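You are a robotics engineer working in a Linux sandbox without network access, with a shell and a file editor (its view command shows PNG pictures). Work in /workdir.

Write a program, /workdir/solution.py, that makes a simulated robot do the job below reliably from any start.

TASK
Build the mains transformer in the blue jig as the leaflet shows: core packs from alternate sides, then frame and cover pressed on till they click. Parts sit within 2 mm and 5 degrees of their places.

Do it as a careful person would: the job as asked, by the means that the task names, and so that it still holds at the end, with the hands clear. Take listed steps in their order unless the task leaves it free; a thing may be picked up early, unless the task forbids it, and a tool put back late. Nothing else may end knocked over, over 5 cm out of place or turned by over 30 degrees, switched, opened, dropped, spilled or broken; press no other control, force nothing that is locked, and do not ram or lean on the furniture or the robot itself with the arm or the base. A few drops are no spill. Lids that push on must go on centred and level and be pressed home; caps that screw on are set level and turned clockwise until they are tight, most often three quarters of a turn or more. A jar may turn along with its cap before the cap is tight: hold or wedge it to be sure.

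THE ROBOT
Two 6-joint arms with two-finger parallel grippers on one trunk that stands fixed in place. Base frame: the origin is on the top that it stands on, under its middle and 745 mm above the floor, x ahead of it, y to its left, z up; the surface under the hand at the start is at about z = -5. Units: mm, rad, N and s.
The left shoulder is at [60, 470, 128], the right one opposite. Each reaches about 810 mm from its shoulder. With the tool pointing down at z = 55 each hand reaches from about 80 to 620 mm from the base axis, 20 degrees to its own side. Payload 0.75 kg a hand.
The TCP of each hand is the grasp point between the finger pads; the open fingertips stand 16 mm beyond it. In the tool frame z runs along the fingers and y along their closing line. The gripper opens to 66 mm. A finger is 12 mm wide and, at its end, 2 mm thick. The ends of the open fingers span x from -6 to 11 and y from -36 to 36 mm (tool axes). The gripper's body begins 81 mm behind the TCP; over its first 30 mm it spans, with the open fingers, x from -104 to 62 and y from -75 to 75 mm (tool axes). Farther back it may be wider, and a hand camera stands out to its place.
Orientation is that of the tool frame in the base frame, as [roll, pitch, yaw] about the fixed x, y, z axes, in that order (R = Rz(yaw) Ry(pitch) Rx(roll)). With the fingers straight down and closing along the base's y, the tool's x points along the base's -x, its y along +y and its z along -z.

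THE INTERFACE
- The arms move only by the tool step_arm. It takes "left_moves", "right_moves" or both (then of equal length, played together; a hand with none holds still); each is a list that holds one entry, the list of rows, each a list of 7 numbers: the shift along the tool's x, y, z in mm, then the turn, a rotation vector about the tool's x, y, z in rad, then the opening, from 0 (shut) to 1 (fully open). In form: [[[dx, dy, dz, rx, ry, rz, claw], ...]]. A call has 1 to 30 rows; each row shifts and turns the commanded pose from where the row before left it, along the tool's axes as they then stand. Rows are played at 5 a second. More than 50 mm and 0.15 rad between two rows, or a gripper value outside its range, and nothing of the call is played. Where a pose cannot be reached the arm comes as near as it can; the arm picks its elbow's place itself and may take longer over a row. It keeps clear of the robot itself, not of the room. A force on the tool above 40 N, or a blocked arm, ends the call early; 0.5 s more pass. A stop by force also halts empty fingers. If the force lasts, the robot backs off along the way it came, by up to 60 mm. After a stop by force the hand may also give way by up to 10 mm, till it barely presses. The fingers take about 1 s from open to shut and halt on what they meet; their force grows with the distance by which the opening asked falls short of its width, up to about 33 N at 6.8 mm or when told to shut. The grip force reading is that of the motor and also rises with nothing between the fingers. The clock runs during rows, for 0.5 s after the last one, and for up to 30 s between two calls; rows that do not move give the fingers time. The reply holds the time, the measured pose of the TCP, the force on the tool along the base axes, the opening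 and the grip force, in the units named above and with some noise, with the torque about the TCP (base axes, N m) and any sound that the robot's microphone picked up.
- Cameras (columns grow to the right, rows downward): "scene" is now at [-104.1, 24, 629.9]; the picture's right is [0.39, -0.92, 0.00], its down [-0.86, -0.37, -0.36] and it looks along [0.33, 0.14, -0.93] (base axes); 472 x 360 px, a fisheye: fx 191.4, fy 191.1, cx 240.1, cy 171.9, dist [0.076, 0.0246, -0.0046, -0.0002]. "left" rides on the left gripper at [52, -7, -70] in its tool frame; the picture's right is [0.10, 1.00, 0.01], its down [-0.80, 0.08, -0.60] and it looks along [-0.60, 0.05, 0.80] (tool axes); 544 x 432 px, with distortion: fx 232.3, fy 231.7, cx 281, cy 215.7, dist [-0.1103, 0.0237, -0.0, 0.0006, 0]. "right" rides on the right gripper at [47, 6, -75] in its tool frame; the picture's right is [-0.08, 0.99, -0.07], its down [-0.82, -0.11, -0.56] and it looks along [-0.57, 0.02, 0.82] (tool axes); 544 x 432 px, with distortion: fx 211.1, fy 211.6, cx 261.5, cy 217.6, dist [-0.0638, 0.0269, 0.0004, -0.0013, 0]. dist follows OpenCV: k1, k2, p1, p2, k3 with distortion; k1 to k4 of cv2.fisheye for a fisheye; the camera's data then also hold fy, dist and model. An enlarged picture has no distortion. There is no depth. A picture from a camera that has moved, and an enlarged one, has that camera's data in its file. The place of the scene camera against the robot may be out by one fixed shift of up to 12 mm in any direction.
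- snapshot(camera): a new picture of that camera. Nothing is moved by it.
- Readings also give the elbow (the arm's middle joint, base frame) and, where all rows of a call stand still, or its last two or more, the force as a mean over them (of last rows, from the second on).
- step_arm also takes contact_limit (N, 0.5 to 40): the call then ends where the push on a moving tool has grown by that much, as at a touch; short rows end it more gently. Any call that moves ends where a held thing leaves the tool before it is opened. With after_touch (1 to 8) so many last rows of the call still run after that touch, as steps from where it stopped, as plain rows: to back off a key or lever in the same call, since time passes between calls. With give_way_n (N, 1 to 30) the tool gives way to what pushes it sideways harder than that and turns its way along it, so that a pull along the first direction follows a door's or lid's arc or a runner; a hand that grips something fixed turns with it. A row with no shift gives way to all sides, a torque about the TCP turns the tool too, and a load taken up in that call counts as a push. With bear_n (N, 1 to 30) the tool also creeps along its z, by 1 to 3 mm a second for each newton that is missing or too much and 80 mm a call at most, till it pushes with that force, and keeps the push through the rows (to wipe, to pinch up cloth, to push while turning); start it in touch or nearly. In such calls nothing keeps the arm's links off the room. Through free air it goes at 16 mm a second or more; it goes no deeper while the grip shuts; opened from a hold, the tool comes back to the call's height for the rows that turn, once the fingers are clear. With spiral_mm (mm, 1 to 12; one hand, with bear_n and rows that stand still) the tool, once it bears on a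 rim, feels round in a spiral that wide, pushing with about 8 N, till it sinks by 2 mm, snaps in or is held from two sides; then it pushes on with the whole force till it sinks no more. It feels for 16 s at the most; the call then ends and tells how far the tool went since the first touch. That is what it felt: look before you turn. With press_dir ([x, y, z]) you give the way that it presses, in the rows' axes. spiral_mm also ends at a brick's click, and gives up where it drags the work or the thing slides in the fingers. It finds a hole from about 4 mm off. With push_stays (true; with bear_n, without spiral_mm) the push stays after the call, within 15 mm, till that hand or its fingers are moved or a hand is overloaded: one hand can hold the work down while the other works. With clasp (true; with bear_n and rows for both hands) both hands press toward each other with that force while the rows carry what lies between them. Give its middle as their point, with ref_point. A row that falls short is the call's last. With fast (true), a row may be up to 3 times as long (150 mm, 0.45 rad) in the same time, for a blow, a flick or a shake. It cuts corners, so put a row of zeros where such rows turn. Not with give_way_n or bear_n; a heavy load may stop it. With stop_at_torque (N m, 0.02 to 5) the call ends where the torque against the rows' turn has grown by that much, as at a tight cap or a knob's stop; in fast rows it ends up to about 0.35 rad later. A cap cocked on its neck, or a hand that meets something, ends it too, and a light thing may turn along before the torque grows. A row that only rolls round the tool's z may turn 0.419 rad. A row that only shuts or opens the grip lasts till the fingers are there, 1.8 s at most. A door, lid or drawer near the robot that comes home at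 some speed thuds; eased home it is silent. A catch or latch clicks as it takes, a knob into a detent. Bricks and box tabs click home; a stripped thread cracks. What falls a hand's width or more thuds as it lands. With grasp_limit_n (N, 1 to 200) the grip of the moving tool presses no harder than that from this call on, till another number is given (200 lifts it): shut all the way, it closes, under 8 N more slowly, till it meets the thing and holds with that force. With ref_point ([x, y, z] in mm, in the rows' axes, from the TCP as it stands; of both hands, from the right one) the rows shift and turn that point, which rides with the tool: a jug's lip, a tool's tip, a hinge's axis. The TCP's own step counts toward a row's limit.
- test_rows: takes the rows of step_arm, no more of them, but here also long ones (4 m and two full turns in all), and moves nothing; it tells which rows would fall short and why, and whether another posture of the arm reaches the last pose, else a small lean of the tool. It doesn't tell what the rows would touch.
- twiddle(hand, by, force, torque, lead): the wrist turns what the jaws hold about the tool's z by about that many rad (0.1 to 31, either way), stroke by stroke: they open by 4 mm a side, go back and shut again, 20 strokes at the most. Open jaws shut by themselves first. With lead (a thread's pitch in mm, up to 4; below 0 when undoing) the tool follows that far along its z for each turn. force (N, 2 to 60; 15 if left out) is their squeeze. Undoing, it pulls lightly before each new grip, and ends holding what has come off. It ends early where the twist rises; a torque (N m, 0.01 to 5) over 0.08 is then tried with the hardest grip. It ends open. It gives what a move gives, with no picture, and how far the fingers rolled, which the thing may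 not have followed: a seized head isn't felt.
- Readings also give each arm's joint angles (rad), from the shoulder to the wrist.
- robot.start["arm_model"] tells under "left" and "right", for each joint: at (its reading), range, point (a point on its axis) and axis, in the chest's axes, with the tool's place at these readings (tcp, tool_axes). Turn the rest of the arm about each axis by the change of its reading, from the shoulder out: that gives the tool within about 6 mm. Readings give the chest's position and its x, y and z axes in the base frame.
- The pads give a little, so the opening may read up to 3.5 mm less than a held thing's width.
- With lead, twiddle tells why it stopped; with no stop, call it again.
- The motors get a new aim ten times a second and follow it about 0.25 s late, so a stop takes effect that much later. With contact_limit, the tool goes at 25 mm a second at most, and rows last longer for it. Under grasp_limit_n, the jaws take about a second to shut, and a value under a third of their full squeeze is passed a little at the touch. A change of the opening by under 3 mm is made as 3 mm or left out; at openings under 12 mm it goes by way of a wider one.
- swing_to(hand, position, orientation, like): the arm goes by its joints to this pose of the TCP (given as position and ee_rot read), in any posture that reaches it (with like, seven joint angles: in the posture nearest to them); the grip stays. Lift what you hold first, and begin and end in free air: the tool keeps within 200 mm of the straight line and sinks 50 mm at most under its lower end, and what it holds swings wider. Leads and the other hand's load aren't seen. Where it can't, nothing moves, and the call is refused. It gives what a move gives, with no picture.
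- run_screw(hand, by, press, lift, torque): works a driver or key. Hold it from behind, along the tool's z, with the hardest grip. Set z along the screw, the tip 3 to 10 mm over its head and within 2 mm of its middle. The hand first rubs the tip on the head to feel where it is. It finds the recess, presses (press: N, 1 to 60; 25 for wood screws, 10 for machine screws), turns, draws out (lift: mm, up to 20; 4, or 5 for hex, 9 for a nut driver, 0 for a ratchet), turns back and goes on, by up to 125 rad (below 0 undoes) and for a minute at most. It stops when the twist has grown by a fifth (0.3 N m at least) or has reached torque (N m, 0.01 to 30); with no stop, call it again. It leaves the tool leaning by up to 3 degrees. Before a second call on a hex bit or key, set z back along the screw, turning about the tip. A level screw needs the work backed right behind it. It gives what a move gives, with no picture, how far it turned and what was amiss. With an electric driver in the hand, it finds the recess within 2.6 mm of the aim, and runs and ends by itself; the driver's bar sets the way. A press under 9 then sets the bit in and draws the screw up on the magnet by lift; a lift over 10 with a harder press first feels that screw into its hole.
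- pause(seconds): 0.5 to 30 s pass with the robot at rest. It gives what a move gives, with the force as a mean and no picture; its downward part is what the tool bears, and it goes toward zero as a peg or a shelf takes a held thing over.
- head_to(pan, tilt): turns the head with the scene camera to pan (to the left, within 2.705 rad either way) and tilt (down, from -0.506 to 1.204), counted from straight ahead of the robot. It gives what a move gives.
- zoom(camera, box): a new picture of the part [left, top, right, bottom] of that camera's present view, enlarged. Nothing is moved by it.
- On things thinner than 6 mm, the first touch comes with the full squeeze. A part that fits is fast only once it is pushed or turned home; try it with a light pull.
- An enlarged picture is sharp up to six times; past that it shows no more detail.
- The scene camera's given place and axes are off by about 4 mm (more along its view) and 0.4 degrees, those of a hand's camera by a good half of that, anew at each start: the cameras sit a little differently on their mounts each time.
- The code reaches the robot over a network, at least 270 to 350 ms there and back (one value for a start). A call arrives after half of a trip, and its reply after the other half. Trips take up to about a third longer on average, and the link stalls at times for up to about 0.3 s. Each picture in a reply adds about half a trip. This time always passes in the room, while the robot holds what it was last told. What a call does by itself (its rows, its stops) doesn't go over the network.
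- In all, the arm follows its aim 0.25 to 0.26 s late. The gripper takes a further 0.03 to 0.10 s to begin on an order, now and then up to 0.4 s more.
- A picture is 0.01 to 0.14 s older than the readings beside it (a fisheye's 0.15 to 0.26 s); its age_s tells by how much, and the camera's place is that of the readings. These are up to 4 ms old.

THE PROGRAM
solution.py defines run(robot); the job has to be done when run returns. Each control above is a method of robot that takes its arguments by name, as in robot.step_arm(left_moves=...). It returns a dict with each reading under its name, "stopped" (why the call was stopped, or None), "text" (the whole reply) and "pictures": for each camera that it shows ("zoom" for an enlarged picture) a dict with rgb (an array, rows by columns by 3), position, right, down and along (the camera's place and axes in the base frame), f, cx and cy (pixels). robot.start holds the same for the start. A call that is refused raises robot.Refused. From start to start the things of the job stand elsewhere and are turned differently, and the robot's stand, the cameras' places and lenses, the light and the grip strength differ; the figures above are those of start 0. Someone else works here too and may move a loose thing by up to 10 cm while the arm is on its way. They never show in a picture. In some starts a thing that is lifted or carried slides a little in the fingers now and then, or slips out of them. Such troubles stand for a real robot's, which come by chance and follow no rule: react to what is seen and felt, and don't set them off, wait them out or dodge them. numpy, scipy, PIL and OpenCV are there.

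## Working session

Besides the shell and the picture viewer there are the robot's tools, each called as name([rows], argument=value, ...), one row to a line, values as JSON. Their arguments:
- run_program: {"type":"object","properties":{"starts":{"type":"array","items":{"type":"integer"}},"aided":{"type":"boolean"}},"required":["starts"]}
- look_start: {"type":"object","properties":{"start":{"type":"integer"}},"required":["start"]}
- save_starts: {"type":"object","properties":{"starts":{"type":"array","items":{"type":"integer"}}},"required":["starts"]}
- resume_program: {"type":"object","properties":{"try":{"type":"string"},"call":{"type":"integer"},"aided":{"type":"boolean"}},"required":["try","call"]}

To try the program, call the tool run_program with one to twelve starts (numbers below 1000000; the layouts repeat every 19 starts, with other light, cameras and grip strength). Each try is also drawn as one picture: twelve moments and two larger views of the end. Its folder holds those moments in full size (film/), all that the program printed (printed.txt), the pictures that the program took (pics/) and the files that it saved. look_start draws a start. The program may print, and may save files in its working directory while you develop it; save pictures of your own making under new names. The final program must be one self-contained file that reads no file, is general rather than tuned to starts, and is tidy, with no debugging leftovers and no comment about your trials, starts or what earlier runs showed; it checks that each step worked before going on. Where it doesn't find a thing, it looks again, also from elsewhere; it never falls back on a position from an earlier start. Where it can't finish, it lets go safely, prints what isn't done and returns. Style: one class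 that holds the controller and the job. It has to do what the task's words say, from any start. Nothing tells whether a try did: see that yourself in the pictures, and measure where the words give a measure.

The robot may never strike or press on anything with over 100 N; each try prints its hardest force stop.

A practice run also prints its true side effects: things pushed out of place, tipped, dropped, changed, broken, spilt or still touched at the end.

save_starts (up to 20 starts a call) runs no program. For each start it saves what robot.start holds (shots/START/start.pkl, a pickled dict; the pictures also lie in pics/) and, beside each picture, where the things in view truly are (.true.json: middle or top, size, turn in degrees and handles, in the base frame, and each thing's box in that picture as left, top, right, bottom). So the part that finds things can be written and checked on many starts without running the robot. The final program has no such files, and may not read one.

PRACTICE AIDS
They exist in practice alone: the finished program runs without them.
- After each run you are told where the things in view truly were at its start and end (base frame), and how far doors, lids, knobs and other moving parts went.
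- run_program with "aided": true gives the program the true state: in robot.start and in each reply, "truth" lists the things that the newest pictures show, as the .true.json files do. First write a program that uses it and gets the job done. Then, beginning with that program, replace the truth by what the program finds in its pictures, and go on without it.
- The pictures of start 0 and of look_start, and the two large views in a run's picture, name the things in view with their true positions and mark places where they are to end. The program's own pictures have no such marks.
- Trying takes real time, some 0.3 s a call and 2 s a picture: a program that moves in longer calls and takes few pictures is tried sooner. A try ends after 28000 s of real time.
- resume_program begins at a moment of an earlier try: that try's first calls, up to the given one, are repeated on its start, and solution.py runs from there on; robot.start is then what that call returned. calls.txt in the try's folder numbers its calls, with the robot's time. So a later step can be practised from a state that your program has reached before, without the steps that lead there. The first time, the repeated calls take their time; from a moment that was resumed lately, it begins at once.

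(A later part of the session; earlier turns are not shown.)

```bash
cd /workdir && cat lg.py show.py make.py exp.py ed.py; ls dev; cat dev/dbg.py 2>/dev/null | head -150
```

```text
"""lg.py run start [from to] [regex]"""
import sys,re,glob
f=glob.glob(f'/workdir/runs/{int(sys.argv[1]):03d}_start{sys.argv[2]}/log.txt')[0]
a,b=(int(sys.argv[3]),int(sys.argv[4])) if len(sys.argv)>4 else (0,99999)
pat=sys.argv[5] if len(sys.argv)>5 else sys.argv[3] if len(sys.argv)==4 else '.'
for l in open(f):
    m=re.match(r'\[(\d+)\]',l)
    if m and a<=int(m[1])<=b and re.search(pat,l): print(re.sub(r'(\.\d)\d+(?=[^\[]*\])',r'\1',re.sub(' +',' ',l.strip()))[:330])
"""show.py run start width views...  (n or a-b; suffix r = raw)"""
import sys; sys.path.insert(0,'/workdir/dev')
from lib import *
run,s,w=sys.argv[1],sys.argv[2],int(sys.argv[3]); ims=[]
for a in sys.argv[4:]:
    if ':' in a: s,a=a.split(':')
    raw=a.endswith('r'); a=a.rstrip('r')
    for n in range(int(a.split('-')[0]),int(a.split('-')[-1])+1):
        d=load(run,s,n); im=draw(d.view,[] if raw else d.bodies,d.others,k=min(w/d.view.size[0],.85*w/d.view.size[1]))
        cv2.putText(im,f'{s}:{n} {d.tag} {d.score:.2f}',(3,12),0,.42,(255,0,255),1); ims.append(im)
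save(tile(ims,max(1,1500//w)))
import glob,sys,re
parts=[open(f).read().strip('\n') for f in sorted(glob.glob('/workdir/src/[a-z]_*.py'))]
s=''
for p in parts: s+=('' if not s else '\n\n' if p.startswith(' ') else '\n\n\n')+p
s+='\n'
if 'final' in sys.argv: s=''.join(l for l in s.splitlines(True) if not l.rstrip().endswith('# dbg'))
else: s=s.replace('import itertools\n','import itertools\nimport sys; sys.path.insert(0, "/workdir/dev"); import dbg as DBG\n',1)
compile(s,'solution.py','exec'); open('/workdir/solution.py','w').write(s); print(len(s.splitlines()),'lines')
"""exp.py file : solution.py = sources + experiment"""
import sys,subprocess
subprocess.run(['python','/workdir/make.py'])
open('/workdir/solution.py','a').write('\n\n'+open(sys.argv[1]).read())
import glob
def rep(a,b,count=1):
    hits=[f for f in glob.glob('/workdir/src/*.py') if a in open(f).read()]
    assert len(hits)==1,(len(hits),a)
    s=open(hits[0]).read(); assert count==0 or s.count(a)==count,(s.count(a),a)
    open(hits[0],'w').write(s.replace(a,b))
def redef(name,text):
    """replace a whole def (function or method) by name"""
    import re
    hits=[(f,m) for f in glob.glob('/workdir/src/*.py') for m in re.finditer(r'^( {0,4})def %s\('%name,open(f).read(),re.M)]
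    assert len(hits)==1,(len(hits),name)
    f,m=hits[0]; s=open(f).read(); n=len(m[1])
    e=re.search(r'\n\n+ {0,%d}\S'%n,s[m.end():]); end=m.end()+e.start() if e else len(s.rstrip('\n'))
    t=text.strip('\n')
    open(f,'w').write(s[:m.start()]+t+s[end:] if t else s[:m.start()].rstrip('\n')+s[end:])
M0.pkl
M19.pkl
W.pkl
__pycache__
ba.py
base.py
cal1.py
cal2.py
cal3.py
cal4.py
dbg.py
dims.py
e1.py
e2.py
fing.py
ident.py
jig.py
lib.py
mv.py
mv2.py
o1.txt
o2.txt
rob.py
shapes_param.py
sv.py
sv0.py
sv1.py
sv2.py
t.py
x1.py
x2.py
x3.py
"""debug hooks; lines that use them end with '# dbg' and are stripped from the final program"""
import numpy as np, cv2, pickle, os, time
np.set_printoptions(precision=2,suppress=True,linewidth=200)
U=np.array([1,1,1,57.3,57.3,57.3]); G={}; N=dict(call=0,view=0,t0=time.time()); TRUTH=[]
def fmt(a):
    if isinstance(a,(float,np.floating)): return f'{a:.3f}'
    return str(a)
def say(*a):
    with open('log.txt','a') as f: f.write(f'[{N["call"]}] '+' '.join(fmt(x) for x in a)+'\n')
class Wrap:
    def __init__(s,r):
        s._r=r; s.start=r.start; s.Refused=r.Refused
        if r.start.get('time',9)>1: s.start=dict(pickle.load(open('/workdir/shots/0/start.pkl','rb')),time=9)
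    def __getattr__(s,k):
        f=getattr(s._r,k)
        def g(**kw):
            N['call']+=1; r=f(**kw)
            ex=[l for l in r['text'].split('\n') if not l.startswith(('time','left_','right_','chest','head','left joints','right joints','stops so far'))]
            if ex and k not in('zoom','snapshot'): say('TXT',k,ex)
            if r.get('truth'): TRUTH[:]=r['truth'] if not isinstance(r['truth'],dict) else r['truth']['things']
            return r
        return g
def wrap(robot,g): G.update(g); return Wrap(robot)
def pack(b): return (b.shape.name if b.shape.name!='fingers' else ('fingers',2*(b.shape.high[1]-1.4-.405*70)),b.pose,b.scale)
def view(tag,v,bodies,others,score,off=None,prior=None,doubt=None,white=None):
    N['view']+=1; os.makedirs('v',exist_ok=True)
    say('V%d'%N['view'],tag,score,'' if off is None else off*[1,1,1,57.3,57.3,57.3])
    pic=dict(v.picture); pic['rgb']=cv2.imencode('.jpg',pic['rgb'],[cv2.IMWRITE_JPEG_QUALITY,96,cv2.IMWRITE_JPEG_SAMPLING_FACTOR,cv2.IMWRITE_JPEG_SAMPLING_FACTOR_444])[1]
    pickle.dump(dict(tag=tag,pic=pic,pose=v.pose,bodies=[pack(b) for b in bodies],others=[pack(b) for b in others],score=score,prior=prior and pack(prior),doubt=doubt,white=white,truth=list(TRUTH),call=N['call']),open('v/%d.pkl'%N['view'],'wb'))
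def move(b,tag,q,q0,force=None):
    tag+="F" if force is not None and np.any(force) else ""
    e=G['gap'](b.true_links(q)[6],b.tool())
    with open('moves.txt','a') as f: f.write(f'{N["call"]} {tag} {b.arm.hand} {b.held.shape.name[:3].strip().replace(" ","") if b.held else "-"} '+' '.join(f'{x:.4f}' for x in np.r_[q,q0,b.joints(),b.arm.bias,e,b.reading[b.arm.hand+'_force']])+'\n')
def truth(name,near):
    T=[t for t in TRUTH if name in t['name'] and np.linalg.norm(np.array(t['centre'][:2])-near[:2])<60]
    say('TRUE',' | '.join(f"{t['name'][:2]} {t['centre'][0]:.0f},{t['centre'][1]:.0f},{t['centre'][2]:.0f} y{t['yaw']:.0f} t{t['tilt']}" for t in T))
def _enc(x):
    if isinstance(x,G['Body']): return ('BODY',)+pack(x)
    if isinstance(x,list): return [_enc(y) for y in x]
    return x
def _dec(x):
    if isinstance(x,tuple) and len(x)==4 and isinstance(x[0],str) and x[0]=='BODY':
        S={s.name:s for s in [G[k] for k in 'JIG COIL E_PACK I_PACK FRAME COVER LEAFLET STAND'.split()]+[G['POLE'].shape]}
        return G['Body'](S[x[1]],x[2],x[3])
    if isinstance(x,list): return [_dec(y) for y in x]
    return x
def checkpoint(b,tag=''):
    d={k:_enc(v) for k,v in b.__dict__.items() if k not in('robot','view')}
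    d['reading']={k:v for k,v in d['reading'].items() if k!='pictures'}
    os.makedirs('ck',exist_ok=True); pickle.dump(d,open('ck/%d.pkl'%N['call'],'wb')); say('CHECKPOINT',tag,'robot time',b.reading['time'],'real',time.time()-N['t0'])
def restore(b):
    if b.robot.start['time']<1: return False
    p=open('/workdir/resume.txt').read().strip()
    b.__dict__.update({k:_dec(v) if k!='arms' else v for k,v in pickle.load(open(p,'rb')).items()}); N['call']=int(os.path.basename(p)[:-4]); return True
```

```bash
cd /workdir && cat dev/lib.py; ls runs | tail -8; ls runs/029_start0
```

```text
import glob,pickle,json,time,sys,os
exec(compile(''.join(l for f in sorted(glob.glob('/workdir/src/[a-z]_*.py')) for l in open(f) if not l.rstrip().endswith('# dbg')),'src','exec'))
from base import save,tile,start,truth,AB,loadpic
from base import pose as rpose
np.set_printoptions(precision=2,suppress=True,linewidth=170)
SH={s.name:s for s in (JIG,COIL,E_PACK,I_PACK,FRAME,COVER,LEAFLET,STAND,POLE.shape)}
def draw(view,bodies,others=(),k=1.0,stretch=True,col=(0,255,0),im=None):
    if im is None:
        im=view.picture['rgb'].astype(float)
        if stretch:
            lo,hi=np.percentile(im,[0.5,99.5]); im=(im-lo)/(hi-lo+1e-9)*255
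        im=cv2.resize(np.clip(im,0,255).astype(np.uint8),None,fx=k,fy=k,interpolation=cv2.INTER_CUBIC if k>1 else cv2.INTER_AREA)
    for b in bodies:
        P,T=outline(view,b,others)
        for u in (pixels(view,P)+.5)*k-.5: cv2.circle(im,(int(u[0]*16),int(u[1]*16)),9,col,-1,cv2.LINE_AA,4)
    return im
def unpack(p): return Body(SH[p[0]] if isinstance(p[0],str) else fingers_shape(p[0][1]),p[1],p[2])
def rundir(run,s): return glob.glob(f'/workdir/runs/{int(run):03d}_*start{s}')[0]
def load(run,s,n):
    d=SimpleNamespace(**pickle.load(open(f'{rundir(run,s)}/v/{n}.pkl','rb'))); d.pic['rgb']=cv2.imdecode(d.pic['rgb'],1)
    d.view=make_view(d.pic,d.pose); d.bodies=[unpack(b) for b in d.bodies]; d.others=[unpack(b) for b in d.others]; d.prior=d.prior and unpack(d.prior); return d
def plot(series,title='',lim=None,size=(250,250)):
    im=np.full((size[1],size[0],3),255,np.uint8); P=np.concatenate([np.c_[x,y] for x,y in series])
    lo,hi=map(np.array,lim or (P.min(0),P.max(0)))
    f=lambda p:np.c_[(p[:,0]-lo[0])/(hi[0]-lo[0]+1e-9)*(size[0]-10)+5,size[1]-5-(p[:,1]-lo[1])/(hi[1]-lo[1]+1e-9)*(size[1]-10)]
    z=f(np.zeros((1,2)))[0].astype(int); cv2.line(im,(0,int(z[1])),(size[0],int(z[1])),(200,200,200)); cv2.line(im,(int(z[0]),0),(int(z[0]),size[1]),(200,200,200))
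    for (x,y),c in zip(series,[(220,0,0),(0,150,0),(0,0,220),(0,0,0),(200,120,0),(150,0,150)]):
        u=f(np.c_[x,y]); cv2.polylines(im,[(u*16).astype(np.int32)],False,c,1,cv2.LINE_AA,4)
        for p in u: cv2.circle(im,(int(p[0]),int(p[1])),1,c,-1)
    cv2.putText(im,title,(3,12),0,.42,(0,0,0),1); cv2.rectangle(im,(0,0),(size[0]-1,size[1]-1),(0,0,0)); return im
027_start3
028_start22
028_start3
028_start5
029_start0
029_start1
029_start5
029_start6
calls.txt
ck
film
film.png
log.txt
moves.txt
pics
printed.txt
solution.py
v
```

```bash
cd /workdir && python lg.py 29 0 'MISHAP|plan|CHECKP|RESULT|pinched|TRUE' | cut -c1-200 | head -90
```

```text
[61] CHECKPOINT coil robot time 127.900 real 92.207
[61] plan 0.334 left [340.0 239.4 -4.0] [-0. -1. -0.] 40 None
[72] CHECKPOINT held robot time 148.900 real 104.135
[98] MISHAP the coil would not go home
[98] CHECKPOINT mishap robot time 212.000 real 155.080
[100] CHECKPOINT coil robot time 216.400 real 158.786
[100] CHECKPOINT held robot time 216.400 real 158.787
[119] MISHAP the coil would not go home
[119] CHECKPOINT mishap robot time 255.300 real 189.319
[121] CHECKPOINT coil robot time 259.600 real 192.134
[121] CHECKPOINT held robot time 259.600 real 192.135
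[138] MISHAP the coil would not go home
[138] CHECKPOINT mishap robot time 291.900 real 217.043
[140] CHECKPOINT coil robot time 296.300 real 221.145
[140] CHECKPOINT held robot time 296.300 real 221.147
[171] RESULT 0 coil [-0.0 0.4 0.1 -0.2 -0.0 -0.1]
[172] RESULT 0 coil [ 0.0 0.4 0.2 -0.2 -0.1 -0.0]
[172] TRUE ma 109,-24,45 y45 t0
[172] CHECKPOINT E pack robot time 352.900 real 268.714
[172] plan 1.020 right [-67.2 -79.7 9.5] [-0.9 0. 0.2 ] 12 None
[193] CHECKPOINT held robot time 406.900 real 297.592
[218] RESULT 0 coil [ 0.2 0.9 0.6 -0.2 -0.1 0.0]
[219] RESULT 1 E pack [-0.8 -0.4 0.3 -0.1 -0.6 -0.1]
[219] TRUE ma 109,-24,45 y45 t0 | e- 105,-28,29 y45 t0
[219] CHECKPOINT I pack robot time 460.100 real 342.014
[219] plan 0.200 left [240.0 68.5 9.1] [-1. 0. -0.] 64 None
[236] CHECKPOINT held robot time 502.600 real 366.511
[253] MISHAP the I pack would not go home
[253] CHECKPOINT mishap robot time 541.000 real 397.329
[255] CHECKPOINT I pack robot time 545.200 real 401.115
[255] CHECKPOINT held robot time 545.200 real 401.119
[274] RESULT 0 coil [-0.0 0.4 0.2 -0.0 -0.9 -0.1]
[275] RESULT 1 E pack [-0.2 -0.3 0.3 -0.1 -0.2 0.1]
[276] RESULT 2 I pack [-1.1 -0.4 0.3 0.2 -0.1 0.0]
[283] pinched 43.983 [ 0.7 -0.0 -0.6]
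[288] RESULT 0 coil [-0.5 0.4 0.3 -0.0 -0.2 -0.3]
[289] RESULT 1 E pack [-0.3 0.2 0.1 -0.1 -0.1 0.3 ]
[290] RESULT 2 I pack [ 0.2 -1.0 0.2 -0.0 -0.0 0.2]
[297] pinched 53.542 [-0.6 -0.9 0.8]
[302] RESULT 0 coil [ 0.0 0.4 0.2 -0.0 -1.1 0.1]
[303] RESULT 1 E pack [-0.1 0.2 0.4 -0.3 -0.2 0.4]
[304] RESULT 2 I pack [-0.0 -0.2 0.4 -0.0 -0.0 -0. ]
[304] TRUE ma 108,-24,45 y45 t0 | st 121,-11,29 y45 t0 | e- 105,-27,29 y46 t0
[304] CHECKPOINT E pack robot time 623.500 real 459.979
[304] plan 0.222 right [ -22.1 -167.9 9.8] [-1. 0. -0.] 81 None
[322] CHECKPOINT held robot time 671.000 real 487.742
[354] RESULT 0 coil [ 0.6 -0.5 -0.3 -0.3 -2.1 0.0]
[355] RESULT 3 E pack [-0.2 -0.0 0.4 0.1 0.0 0.2]
[355] TRUE ma 109,-25,45 y45 t0 | st 121,-11,29 y45 t0 | e- 112,-22,37 y-135 t0 | e- 105,-28,29 y45 t0
[355] CHECKPOINT I pack robot time 740.800 real 545.153
[355] plan 0.707 left [306.8 118.2 9.4 ] [-1. 0. -0.] 15 None
[368] CHECKPOINT held robot time 773.600 real 563.571
[387] RESULT 0 coil [ 0.5 -0.3 -0.3 -0.1 -1.0 -0. ]
[388] RESULT 3 E pack [ 0.0 -0.1 0.2 0.3 0.1 0.1]
[389] RESULT 4 I pack [-1.7 -0.3 0.1 -0.0 -0.3 0.3]
[396] pinched 43.985 [ 0.2 -0.7 -0.1]
[401] RESULT 0 coil [ 0.7 -0.2 -0.5 0.5 -0.4 0.0]
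[402] RESULT 3 E pack [-0. -0.0 -0.1 0.3 0.1 -0.1]
[403] RESULT 4 I pack [-0.1 -0.3 0.1 -0.1 -0.3 -0.1]
[403] TRUE ma 109,-24,45 y45 t0 | st 121,-11,29 y45 t0 | e- 112,-21,37 y-135 t0 | st 97,-37,37 y-135 t0 | e- 105,-28,29 y45 t0
[403] CHECKPOINT E pack robot time 832.200 real 608.301
[403] plan 0.520 right [-135.5 -131.5 -3.8] [-0.9 0. 0.2 ] 18 None
[444] CHECKPOINT E pack robot time 911.400 real 665.175
[444] plan 0.320 right [ -89.9 -217.9 -3.9] [-0.9 0. 0.2 ] 18 None
[461] CHECKPOINT held robot time 951.000 real 687.422
[491] RESULT 0 coil [ 0.8 -0.0 0.5 0.0 -0.5 0.1]
[492] RESULT 5 E pack [-0.7 -0.6 0.6 -0.2 1.1 -0.0]
[492] TRUE ma 110,-24,45 y45 t0 | e- 106,-28,45 y45 t0 | st 121,-11,29 y45 t0 | e- 113,-21,37 y-135 t0 | st 97,-37,37 y-135 t0 | e- 105,-28,29 y45 t0
[492] CHECKPOINT I pack robot time 1009.500 real 728.612
[492] plan 0.200 left [277.4 155.7 8.4 ] [-1. 0. -0.] 21 None
[504] CHECKPOINT held robot time 1038.400 real 742.356
[524] RESULT 0 coil [ 1.5 -0.6 0.0 -0.1 -1.7 0.1]
[525] RESULT 5 E pack [-0.8 -0.5 0.1 -0.3 0.5 0.0]
[526] RESULT 6 I pack [-0.7 -0.7 0.2 0.1 -0.1 0.3 ]
[535] pinched 43.980 [-0.2 0. 0.6]
[540] RESULT 0 coil [ 1.0 -0.6 0.3 -0.1 -0.9 0.2]
[541] RESULT 5 E pack [ 0.0 -0.5 -0.1 -0.3 0.6 -0.1]
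[542] RESULT 6 I pack [-0.2 -0.9 0.4 0.0 -0.1 -0.0]
[542] TRUE ma 110,-24,45 y45 t0 | e- 107,-28,45 y45 t0 | st 121,-11,29 y45 t0 | e- 112,-21,37 y-135 t0 | st 97,-37,37 y-135 t0 | e- 105,-28,29 y45 t0 | st 122,-11,45 y-135 t0
[542] CHECKPOINT E pack robot time 1103.100 real 784.549
[542] plan 0.200 right [-136.2 -131.9 -3.5] [-1. 0. -0.] 30 None
[558] CHECKPOINT held robot time 1144.500 real 806.087
[585] RESULT 0 coil [ 0.1 -0.5 0.1 -0.4 -0.4 0.3]
[586] RESULT 7 E pack [0.2 0.5 0.6 0.5 0.1 0.0]
[586] TRUE ma 109,-25,45 y45 t0 | e- 106,-28,45 y45 t0 | st 121,-11,29 y45 t0 | e- 112,-21,37 y-135 t0 | st 97,-37,37 y-135 t0 | e- 112,-22,53 y-135 t0 | e- 105,-28,29 y45 t0 | st 122,-11,45 y-135 t0
[586] CHECKPOINT I pack robot time 1202.700 real 852.877
```

View /workdir/runs/029_start0/film.png

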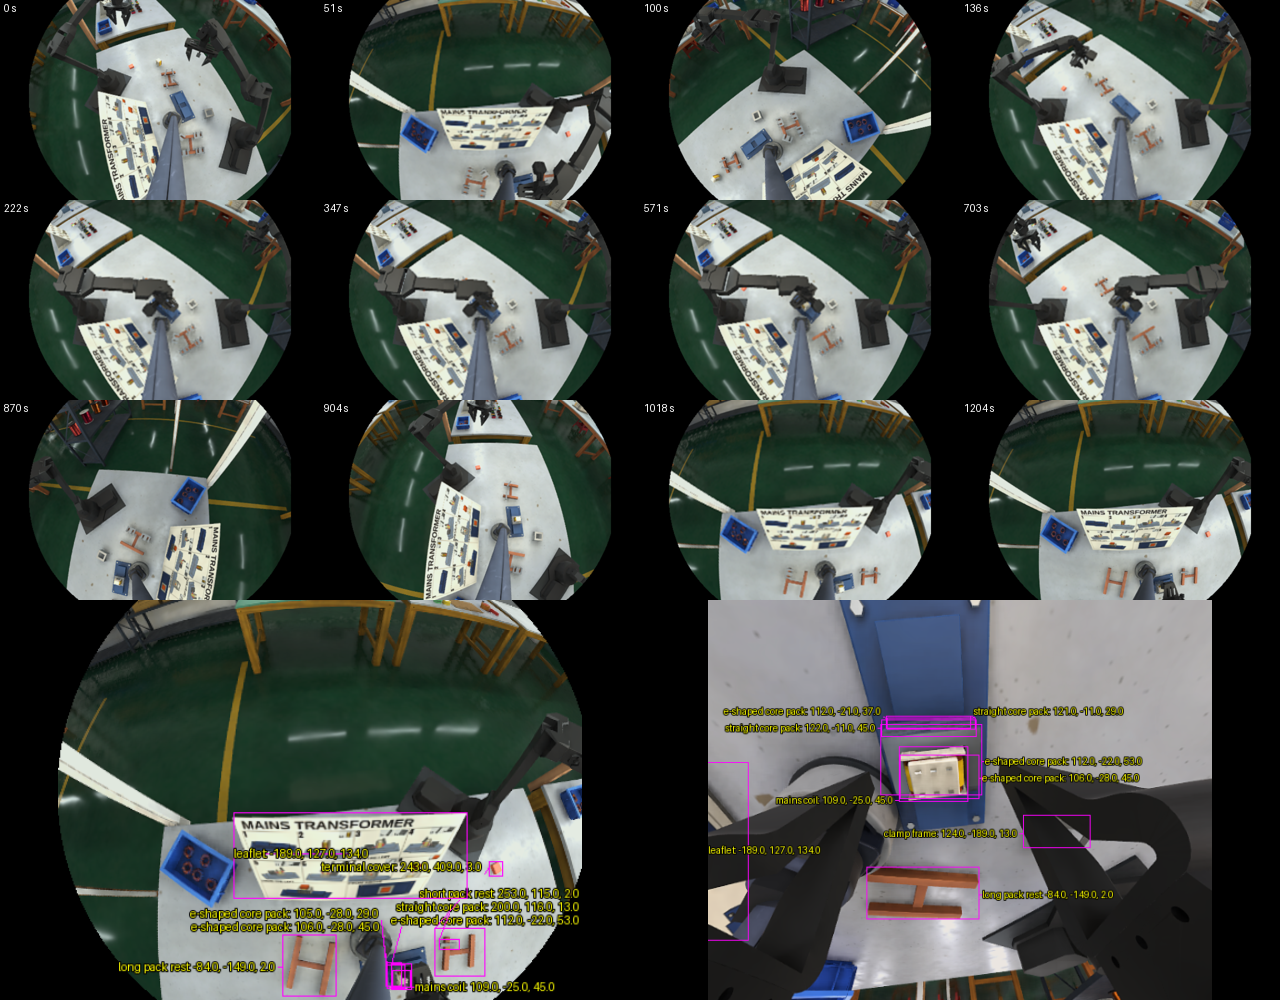

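```bash
cd /workdir && python lg.py 29 0 72 172 | cut -c1-150
```

```text
[72] V26 match coil 0.840 [-0.3 0.5 -0.4 0.4 0.2 -0.0]
[72] CHECKPOINT held robot time 148.900 real 104.135
[74] V27 match coil 0.762 [-0.0 -0.4 0.2 0.0 -0.0 0.0]
[75] V28 match jig 0.943 [-0.0 -0.0 -0.1 -0.0 -0.2 0.0]
[76] settle 0 [-0.6 -1.7 1.2 -0.4 -0.0 0.0] None
[77] V29 match coil 0.778 [-1.0 0.9 1.2 2.2 2.1 0.1]
[78] V30 match jig 0.945 [-0.1 -0.1 -0.0 -0.0 -0.1 0.0]
[86] settle 7 [-0.1 -1.1 -0.4 0.0 0.3 0.0] None
[86] lower 0.000 [ 0.9 0.7 11.7 -0.2 -0.2 -0.0] [0.5, -0.5, -2.1]
[87] lower 0.250 [-0.2 0.1 8.8 -0.3 0.0 -0.0] [-1.1, 0.4, 1.6]
[88] lower 0.575 [-0.2 0.7 8.4 -0.2 -0.1 -0.0] [0.3, -4.2, -2.7]
[89] lower 0.997 [-1.0 -0.6 8.5 -0.5 0.0 -0.0] [1.1, -6.5, -1.0]
[90] lower 1.547 [-1.1 0.5 8.0 -0.4 -0. 0.0] [-0.1, -5.5, 0.2]
[91] lower 2.261 [-0.2 0.4 7.0 -0.4 -0.2 -0.0] [0.3, -2.4, -0.8]
[92] lower 0.000 [-0.0 1.1 4.6 -0.4 -0.2 -0.0] [0.5, -6.6, 1.0]
[93] lower 0.250 [-0.4 0.3 1.8 -0.1 0.1 -0.2] [-1.3, 6.4, 2.6]
[94] lower 0.575 [-0.0 0.0 1.8 -0.2 0.0 -0.1] [1.1, -5.4, -0.6]
[95] lower 0.997 [-0.2 0.5 1.8 -0.2 0.0 0.0] [0.5, -5.1, -0.9]
[96] lower 1.547 [ 0.2 0.0 1.8 -0.3 -0.0 -0.0] [0.4, -2.5, 0.2]
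[97] lower 2.261 [ 0.1 0.5 1.8 -0.2 -0.0 -0.1] [0.1, -4.0, -0.6]
[98] MISHAP the coil would not go home
[98] CHECKPOINT mishap robot time 212.000 real 155.080
[100] CHECKPOINT coil robot time 216.400 real 158.786
[100] CHECKPOINT held robot time 216.400 real 158.787
[102] V31 match coil 0.748 [ 0.6 -0.3 -1.2 -1.7 -1.5 0.0]
[102] V32 match coil 0.758 [-0.8 1.0 -0.1 1.1 1.2 0.1]
[103] V33 match jig 0.918 [-0.0 0.3 -0.1 -0.1 -0.2 0.0]
[104] settle 0 [ 0.2 -0.3 -1.6 -0.1 -0.0 -0.1 ] None
[105] V34 match coil 0.755 [ 1.6 -1.0 -0.7 -2.6 -2.6 0.0]
[106] V35 match jig 0.922 [ 0.1 -0.0 -0.0 -0.0 -0.2 0.0]
[112] settle 6 [-0.3 0.0 -0.3 0.2 0.5 -0.0] None
[112] lower 0.000 [ 0.1 -0.3 11.6 -0.5 -0.2 0.0] [-0.5, 1.1, -2.0]
[113] lower 0.000 [ 0.6 0.5 5.3 0.1 -0.1 0. ] [-1.9, 3.4, 0.0]
[114] lower 0.250 [ 0.5 0.6 3.5 0.0 -0.1 0. ] [-0.4, 3.7, 5.4]
[115] lower 0.575 [ 0.4 0.0 3.6 -0.0 -0.0 0. ] [0.1, 3.4, -1.3]
[116] lower 0.997 [ 0.2 -0.1 3.7 -0.0 -0.0 -0. ] [-0.2, -0.9, 0.7]
[117] lower 1.547 [ 0.1 0.1 3.7 -0.0 -0.0 -0. ] [0.4, 2.1, 0.7]
[118] lower 2.261 [ 0.2 -0.3 3.7 -0.1 -0.0 -0. ] [-0.3, 0.2, 1.6]
[119] MISHAP the coil would not go home
[119] CHECKPOINT mishap robot time 255.300 real 189.319
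[121] CHECKPOINT coil robot time 259.600 real 192.134
[121] CHECKPOINT held robot time 259.600 real 192.135
[123] V36 match coil 0.770 [-1.4 0.3 -2.2 1.9 2.1 0.2]
[124] V37 match jig 0.939 [-0.2 -0.2 0.0 -0.0 -0.0 0.0]
[125] settle 0 [-0.9 -0.7 0.7 0. -0.0 -0.2] None
[126] V38 match coil 0.762 [-0.5 0.5 0.0 0.8 0.6 -0.0]
[127] V39 match jig 0.912 [-0.2 -0.1 0.0 -0.1 -0.2 0. ]
[130] settle 3 [-0.0 0.2 0.5 -0.5 -0.4 -0.1 ] None
[130] lower 0.000 [-0.1 -0.2 10.7 0.6 -0.0 0.1 ] [0.5, -1.9, -1.2]
[131] lower 0.000 [ 0.0 1.5 6.5 0.3 -0.1 0.1] [0.7, -10.0, -0.8]
[132] lower 0.000 [-0.1 0.1 1.6 -0.0 -0.1 -0.1] [0.3, -4.6, 6.3]
[133] lower 0.250 [-0.2 -1.2 1.2 -0.1 0.1 0.0] [-0.4, -4.2, 8.3]
[134] lower 0.575 [-0.2 -0.6 1.1 -0.0 0.0 -0.0] [-0.5, -4.1, -0.2]
[135] lower 0.997 [-0.3 -0.6 1.1 -0.0 0.0 -0.0] [0.6, -4.5, 1.7]
[136] lower 1.547 [-0.2 -0.6 1.1 -0.0 0.0 -0.0] [-0.4, 3.9, -1.0]
[137] lower 2.261 [-0.2 -0.6 1.1 -0.0 -0.0 -0.0] [0.9, -2.5, 1.2]
[138] MISHAP the coil would not go home
[138] CHECKPOINT mishap robot time 291.900 real 217.043
[140] CHECKPOINT coil robot time 296.300 real 221.145
[140] CHECKPOINT held robot time 296.300 real 221.147
[142] V40 match coil 0.753 [-0.3 1.1 -1.1 -0.3 -0.7 -0.2]
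[143] V41 match jig 0.927 [-0. 0.1 0.1 -0.0 -0.1 0.0]
[144] settle 0 [ 0.8 -0.8 1.2 -0.1 0.2 0.1] None
[145] V42 match coil 0.751 [ 0.1 -0.1 -0.2 0.0 -0.0 -0.1]
[146] V43 match jig 0.934 [-0.1 -0.0 -0.2 -0.0 -0.1 0.0]
[154] settle 7 [0.0 0.5 0.6 0.4 0.5 0.0] None
[154] lower 0.000 [-0.4 -0.3 10.5 -0.6 -0.0 -0.0] [0.8, -7.5, -1.3]
[155] lower 0.250 [-1.5 0.8 8.9 -0.2 0.3 -0.0] [-0.6, 1.9, 1.4]
[156] lower 0.000 [ 0.3 0.4 7.3 -0.3 -0.1 0. ] [1.1, -5.2, 0.0]
[157] lower 0.250 [ 0.2 0.4 4.7 -0.3 -0.0 -0.0] [-0.3, 1.1, 1.4]
[158] lower 0.575 [-0.1 0.4 4.2 -0.3 -0.0 -0.0] [1.8, -4.4, -1.7]
[159] lower 0.997 [-0.0 0.4 3.0 -0.4 -0.0 -0.0] [0.9, -8.1, -1.1]
[160] lower 0.000 [ 0.4 0.5 1.3 -0.6 -0.1 -0.1] [0.7, -1.6, -3.2]
[161] lower 0.250 [ 0.8 0.8 1.6 -0.0 -0.0 -0.0] [-0.7, 7.9, -1.5]
[162] lower 0.575 [-0.4 0.7 1.5 -0.0 0.1 -0.0] [0.1, -5.4, -0.2]
[163] lower 0.997 [-0.6 0.5 1.1 -0.1 0.3 -0.1 ] [1.1, -5.7, -0.2]
[164] lower 1.547 [ 0.1 0.6 0.0 -0.1 0.1 -0.0] [0.6, -1.9, -0.9]
[164] settle 0 [ 0.3 -0.5 -0.0 0.2 -0.0 0.0] (0, 0, -0.3)
[165] V44 match coil 0.767 [ 0.2 -0.1 0.3 -0.3 -0.1 -0.1]
[166] V45 match jig 0.937 [ 0.1 0.1 0.2 -0.1 -0.1 -0. ]
[166] seen [ 0.0 0.4 0.1 -0.4 0.3 -0.2]
[170] V46 match jig 0.933 [-0.2 0.0 0.0 -0.0 -0.1 0. ]
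[171] V47 match coil 0.898 [-0.0 -0.0 -0.0 0.4 -0.1 0.1 ]
[171] RESULT 0 coil [-0.0 0.4 0.1 -0.2 -0.0 -0.1]
[172] V48 match coil 0.896 [ 0.0 0.0 0.0 0.0 -0.0 0.0]
[172] RESULT 0 coil [ 0.0 0.4 0.2 -0.2 -0.1 -0.0]
[172] TRUE ma 109,-24,45 y45 t0
[172] CHECKPOINT E pack robot time 352.900 real 268.714
[172] plan 1.020 right [-67.2 -79.7 9.5] [-0.9 0. 0.2 ] 12 None
```

```bash
cd /workdir && python lg.py 29 0 236 276 | cut -c1-150
```

```text
[236] V63 match I pack 0.995 [ 1.0 -0.5 -0.8 -0.1 -0.5 -0.1]
[236] CHECKPOINT held robot time 502.600 real 366.511
[238] V64 match I pack 0.914 [ 0.7 0.7 1.1 0.3 -0.2 0.0]
[239] V65 match jig 0.923 [ 0.0 0.2 -0.5 0.2 0.0 -0.0]
[240] settle 0 [ 0.0 -0.4 0.6 0.1 -0.1 -0.2] None
[241] V66 match I pack 0.971 [ 0.1 0.1 -0.1 -0.1 -0.0 0.0]
[242] V67 match jig 0.931 [ 0.2 -0.0 0.1 0.0 0.0 -0.0]
[247] settle 5 [-0.0 0.0 0.7 0.4 -0.0 -0. ] None
[247] lower 0.000 [-1.3 0.0 10.2 0.3 -0.3 0. ] [1.1, -3.5, -2.9]
[248] lower 0.250 [ 0.3 0.0 7.2 0.0 -0.1 -0.0] [-0.4, 7.6, -0.6]
[249] lower 0.575 [ 0.2 0.0 7.1 0.0 -0.1 0.0] [1.2, -5.7, -1.0]
[250] lower 0.997 [-0.2 -1.1 6.8 -0.1 -0.0 0.0] [-0.4, 0.6, -2.2]
[251] lower 1.547 [-0.4 -1.1 5.8 -0.1 -0.0 0.0] [1.0, -0.7, -1.2]
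[252] lower 2.261 [-0.3 -0.8 5.3 -0.1 -0.1 0.0] [0.0, -2.5, 0.2]
[253] MISHAP the I pack would not go home
[253] CHECKPOINT mishap robot time 541.000 real 397.329
[255] CHECKPOINT I pack robot time 545.200 real 401.115
[255] CHECKPOINT held robot time 545.200 real 401.119
[257] V68 match I pack 0.941 [-0.2 -0.2 -0.1 -0.0 0.0 -0.1]
[258] V69 match jig 0.948 [ 0.0 -0.2 -0.0 0.1 0.0 -0.0]
[260] settle 1 [ 1.5 0.1 -1.3 0.3 -0.1 0.0] None
[261] V70 match I pack 0.962 [ 0.1 0.1 -0. 0.1 -0.2 0.1]
[262] V71 match jig 0.928 [ 0.1 0.0 0.0 0.0 -0.0 -0.0]
[263] settle 1 [ 0.3 0.0 -0.8 0.2 0.4 -0.0] None
[263] lower 0.000 [-0.9 -0.2 11.7 0.5 0.1 0.0] [-0.2, -0.5, -1.2]
[264] lower 0.000 [-0.1 0.8 8.4 0.4 0.1 -0.0] [-0.2, 7.7, -0.9]
[265] lower 0.000 [ 0.3 -1.8 2.8 -0.1 -0.1 -0.1] [-0.4, -2.7, 2.6]
[266] lower 0.250 [ 1.6 0.1 2.1 0.3 -0.5 -0.0] [-0.5, 1.6, 2.3]
[267] lower 0.000 [-0.0 0.2 0.3 0.2 0.0 -0.1] [1.1, -5.2, -2.0]
[267] settle 0 [-0.2 0.1 -0.3 0.1 0.1 0.1] (0, 0, -0.3)
[268] V72 match I pack 0.992 [ 0.1 0.1 0.5 -0.2 0.2 0.0]
[269] V73 match jig 0.912 [-0.2 0.2 -0.0 0.0 -0.0 -0.0]
[269] seen [-0.2 0.4 0.8 0.2 -0.3 -0.1]
[273] V74 match jig 0.952 [ 0.1 -0.1 0.0 0.0 0.0 -0.0]
[274] V75 match coil 0.923 [ 0.1 -0.5 -0.4 0.6 -0.4 -0.2 ]
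[274] RESULT 0 coil [-0.0 0.4 0.2 -0.0 -0.9 -0.1]
[275] V76 match E pack 0.992 [ 0.1 -0.4 -0.0 -0.2 0.3 0.1 ]
[275] RESULT 1 E pack [-0.2 -0.3 0.3 -0.1 -0.2 0.1]
[276] V77 match I pack 0.992 [-0.0 0.2 -0.5 0.1 -0.1 -0.0]
[276] RESULT 2 I pack [-1.1 -0.4 0.3 0.2 -0.1 0.0]
```

```bash
cd /workdir && python show.py 29 0 500 26 29 34 34r 44 47
```

```text
(no output)
```

View /workdir/pics/m.png

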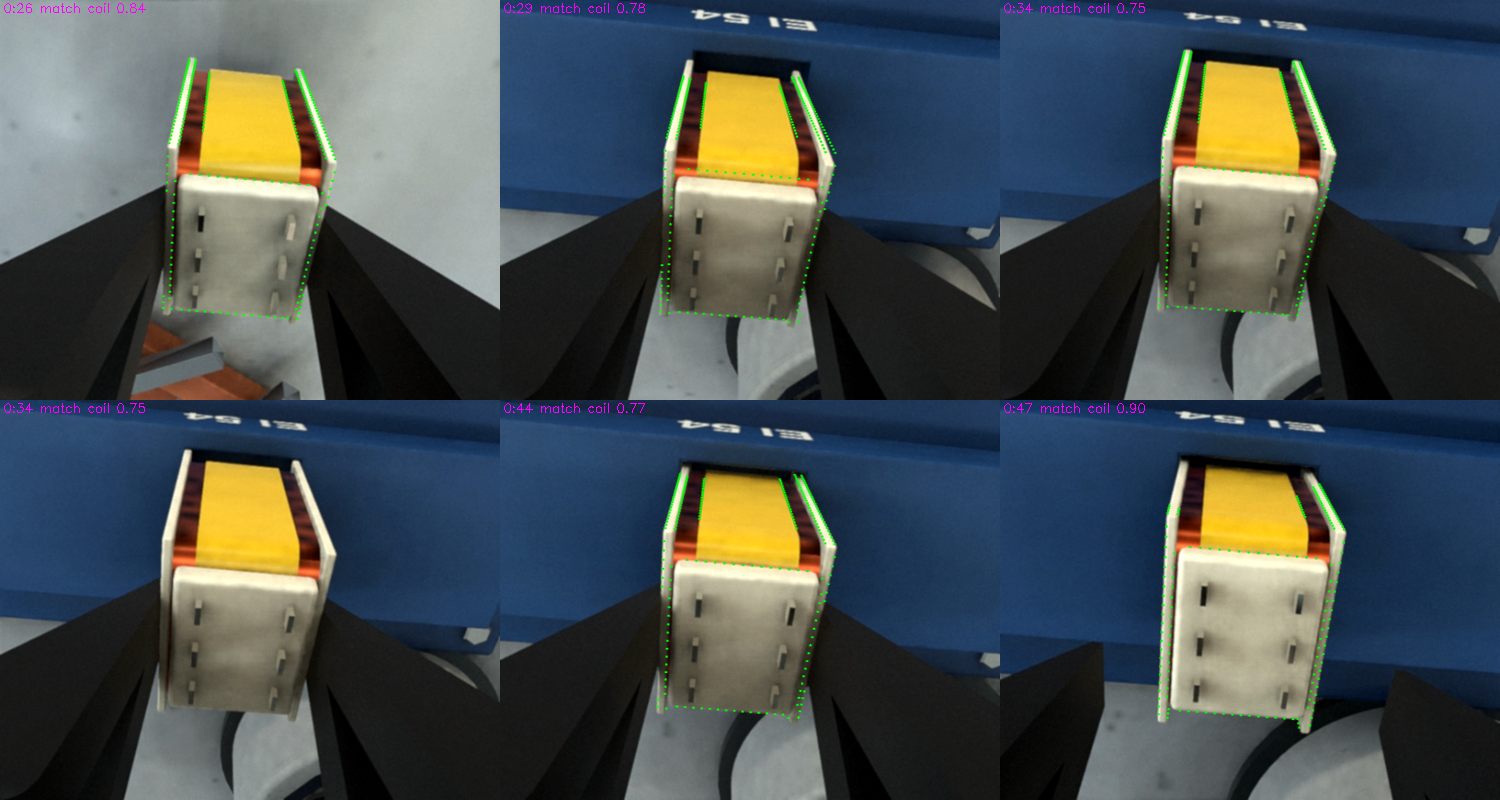

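```bash
cd /workdir && python lg.py 29 5 55 200 'plan|closed|TXT|MISHAP|found|CHECK' | cut -c1-260; echo; python lg.py 29 6 'plan|closed|TXT|MISHAP|found|TRUE' | cut -c1-260
```

```text
[58] found E pack 1.080 [ 155.9 -287.6 4.9 ] 108.915 [0. 0. 1.]
[58] found E pack 0.994 [ 76.1 -302.7 5.0] -71.336 [-0. 0. 1.]
[58] found cover 0.986 [115.8 130.3 -9.2] 76.164 [-0. 0. 1.]
[58] found frame 0.903 [224.5 -80.1 -8.5] 40.695 [-0. 0. 1.]
[58] found E pack 0.803 [ 134.2 -208.9 -8.4] 21.644 [0. 0. 1.]
[58] found E pack 0.772 [ 48.0 -242.7 -8.6] 22.056 [0. 0. 1.]
[58] found coil 0.714 [454.0 335.7 -8.4 ] 2.512 [-0. 0. 1.]
[58] found I pack 1.139 [247.8 258.6 4.8] 75.159 [-0. -0. 1.]
[58] found I pack 1.131 [250.2 179.3 4.6] -4.568 [0. 0. 1.]
[58] found I pack 1.119 [200.2 267.6 4.6] -4.688 [0. 0. 1.]
[58] found I pack 0.706 [209.0 271.7 -8.9] -5.006 [ 0. -0. 1.]
[60] CHECKPOINT coil robot time 125.300 real 93.747
[60] plan 0.336 left [454.0 335.7 -8.4 ] [-0. -1. -0.] 40 None
[68] closed 25.300 26.177 33.100 [ 0.1 -0.4 -0.3]
[70] CHECKPOINT held robot time 144.200 real 105.244
[71] TXT step_arm ['stopped in row 7 (left hand): the held thing left the tool; the commanded pose is now the measured one']
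[71] MISHAP stopped in row 7 (left hand): the held thing left the tool; the commanded pose is now the measured one
[71] CHECKPOINT mishap robot time 147.400 real 107.318
[82] found coil 0.660 [406.3 323.0 4.3] -162.771 [-1. 0. -0.]
[82] CHECKPOINT coil robot time 168.300 real 120.102

[60] found E pack 1.036 [352.2 418.6 12.0] -136.100 [-0. 0. 1.]
[60] found E pack 1.016 [415.9 353.2 12.3] -135.823 [-0. 0. 1.]
[60] found E pack 0.973 [354.0 292.1 12.5] -136.906 [0. 0. 1.]
[60] found cover 0.962 [ 289.6 -107.7 -1.8] 65.074 [-0. 0. 1.]
[60] found frame 0.948 [-46.0 146.4 -1.0] 1.822 [-0. 0. 1.]
[60] found E pack 0.841 [296.9 372.7 -1.4] 57.888 [ 0. -0. 1.]
[60] found coil 0.698 [126.3 198.1 -1.5] -55.300 [ 0. -0. 1.]
[60] found I pack 1.030 [164.9 5.7 11.9] -20.266 [-0. -0. 1.]
[60] found I pack 0.993 [107.8 20.2 11.8] -20.054 [0. 0. 1.]
[60] found I pack 0.989 [135.6 -74.6 11.9 ] -20.035 [-0. -0. 1.]
[60] found I pack 0.878 [ 81.6 -55.0 11.9] -19.961 [-0. -0. 1.]
[62] plan 0.372 left [126.3 198.1 -1.5] [-0. -1. -0.] 40 None
[70] closed 27.500 28.152 30.100 [ 0.2 -1.0 1.2]
[92] TRUE ma 232,179,52 y56 t0
[92] plan 0.000 left [352.2 418.6 12.0] [-1. 0. -0.] 117 None
[101] closed 57.400 57.975 29.700 [-0.1 0.4 -0.1]
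[126] TRUE ma 231,179,52 y56 t0 | e- 235,184,36 y-124 t0
[126] plan 0.000 left [164.9 5.7 11.9] [-1. 0. -0.] 61 None
[134] closed 57.000 58.040 29.800 [-0.9 -0.2 0.5 ]
[168] TRUE ma 231,179,52 y56 t0 | e- 234,183,36 y-123 t0 | st 220,164,36 y57 t0
[168] plan 0.000 left [415.9 353.2 12.3] [-1. 0. -0.] 90 None
[178] closed 57.400 58.053 30.000 [ 0.4 -0.1 -0.6]
[214] TRUE ma 231,180,52 y56 t0 | e- 234,183,36 y-123 t0 | e- 228,175,44 y57 t0 | st 220,164,36 y57 t0
[214] plan 0.000 left [107.8 20.2 11.8] [-1. 0. -0.] 35 None
[224] closed 57.000 58.056 29.800 [ 0.1 -1.9 0.6]
[227] TXT step_arm ['stopped in row 5 (left hand): the held thing left the tool; the commanded pose is now the measured one']
[227] MISHAP stopped in row 5 (left hand): the held thing left the tool; the commanded pose is now the measured one
[231] found I pack 0.997 [112.7 26.6 12.3 ] -23.338 [-0. -0. 1.]
[231] plan 0.000 left [112.7 26.6 12.3 ] [-1. 0. -0.] 39 None
[246] closed 57.000 58.055 29.500 [0.0 0.6 0.3]
[269] MISHAP the I pack would not go home
[301] MISHAP the I pack would not go home
[322] MISHAP the I pack would not go home
[342] MISHAP the I pack would not go home
[380] MISHAP the I pack would not go home
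[415] MISHAP the I pack would not go home
[452] MISHAP the I pack would not go home
```

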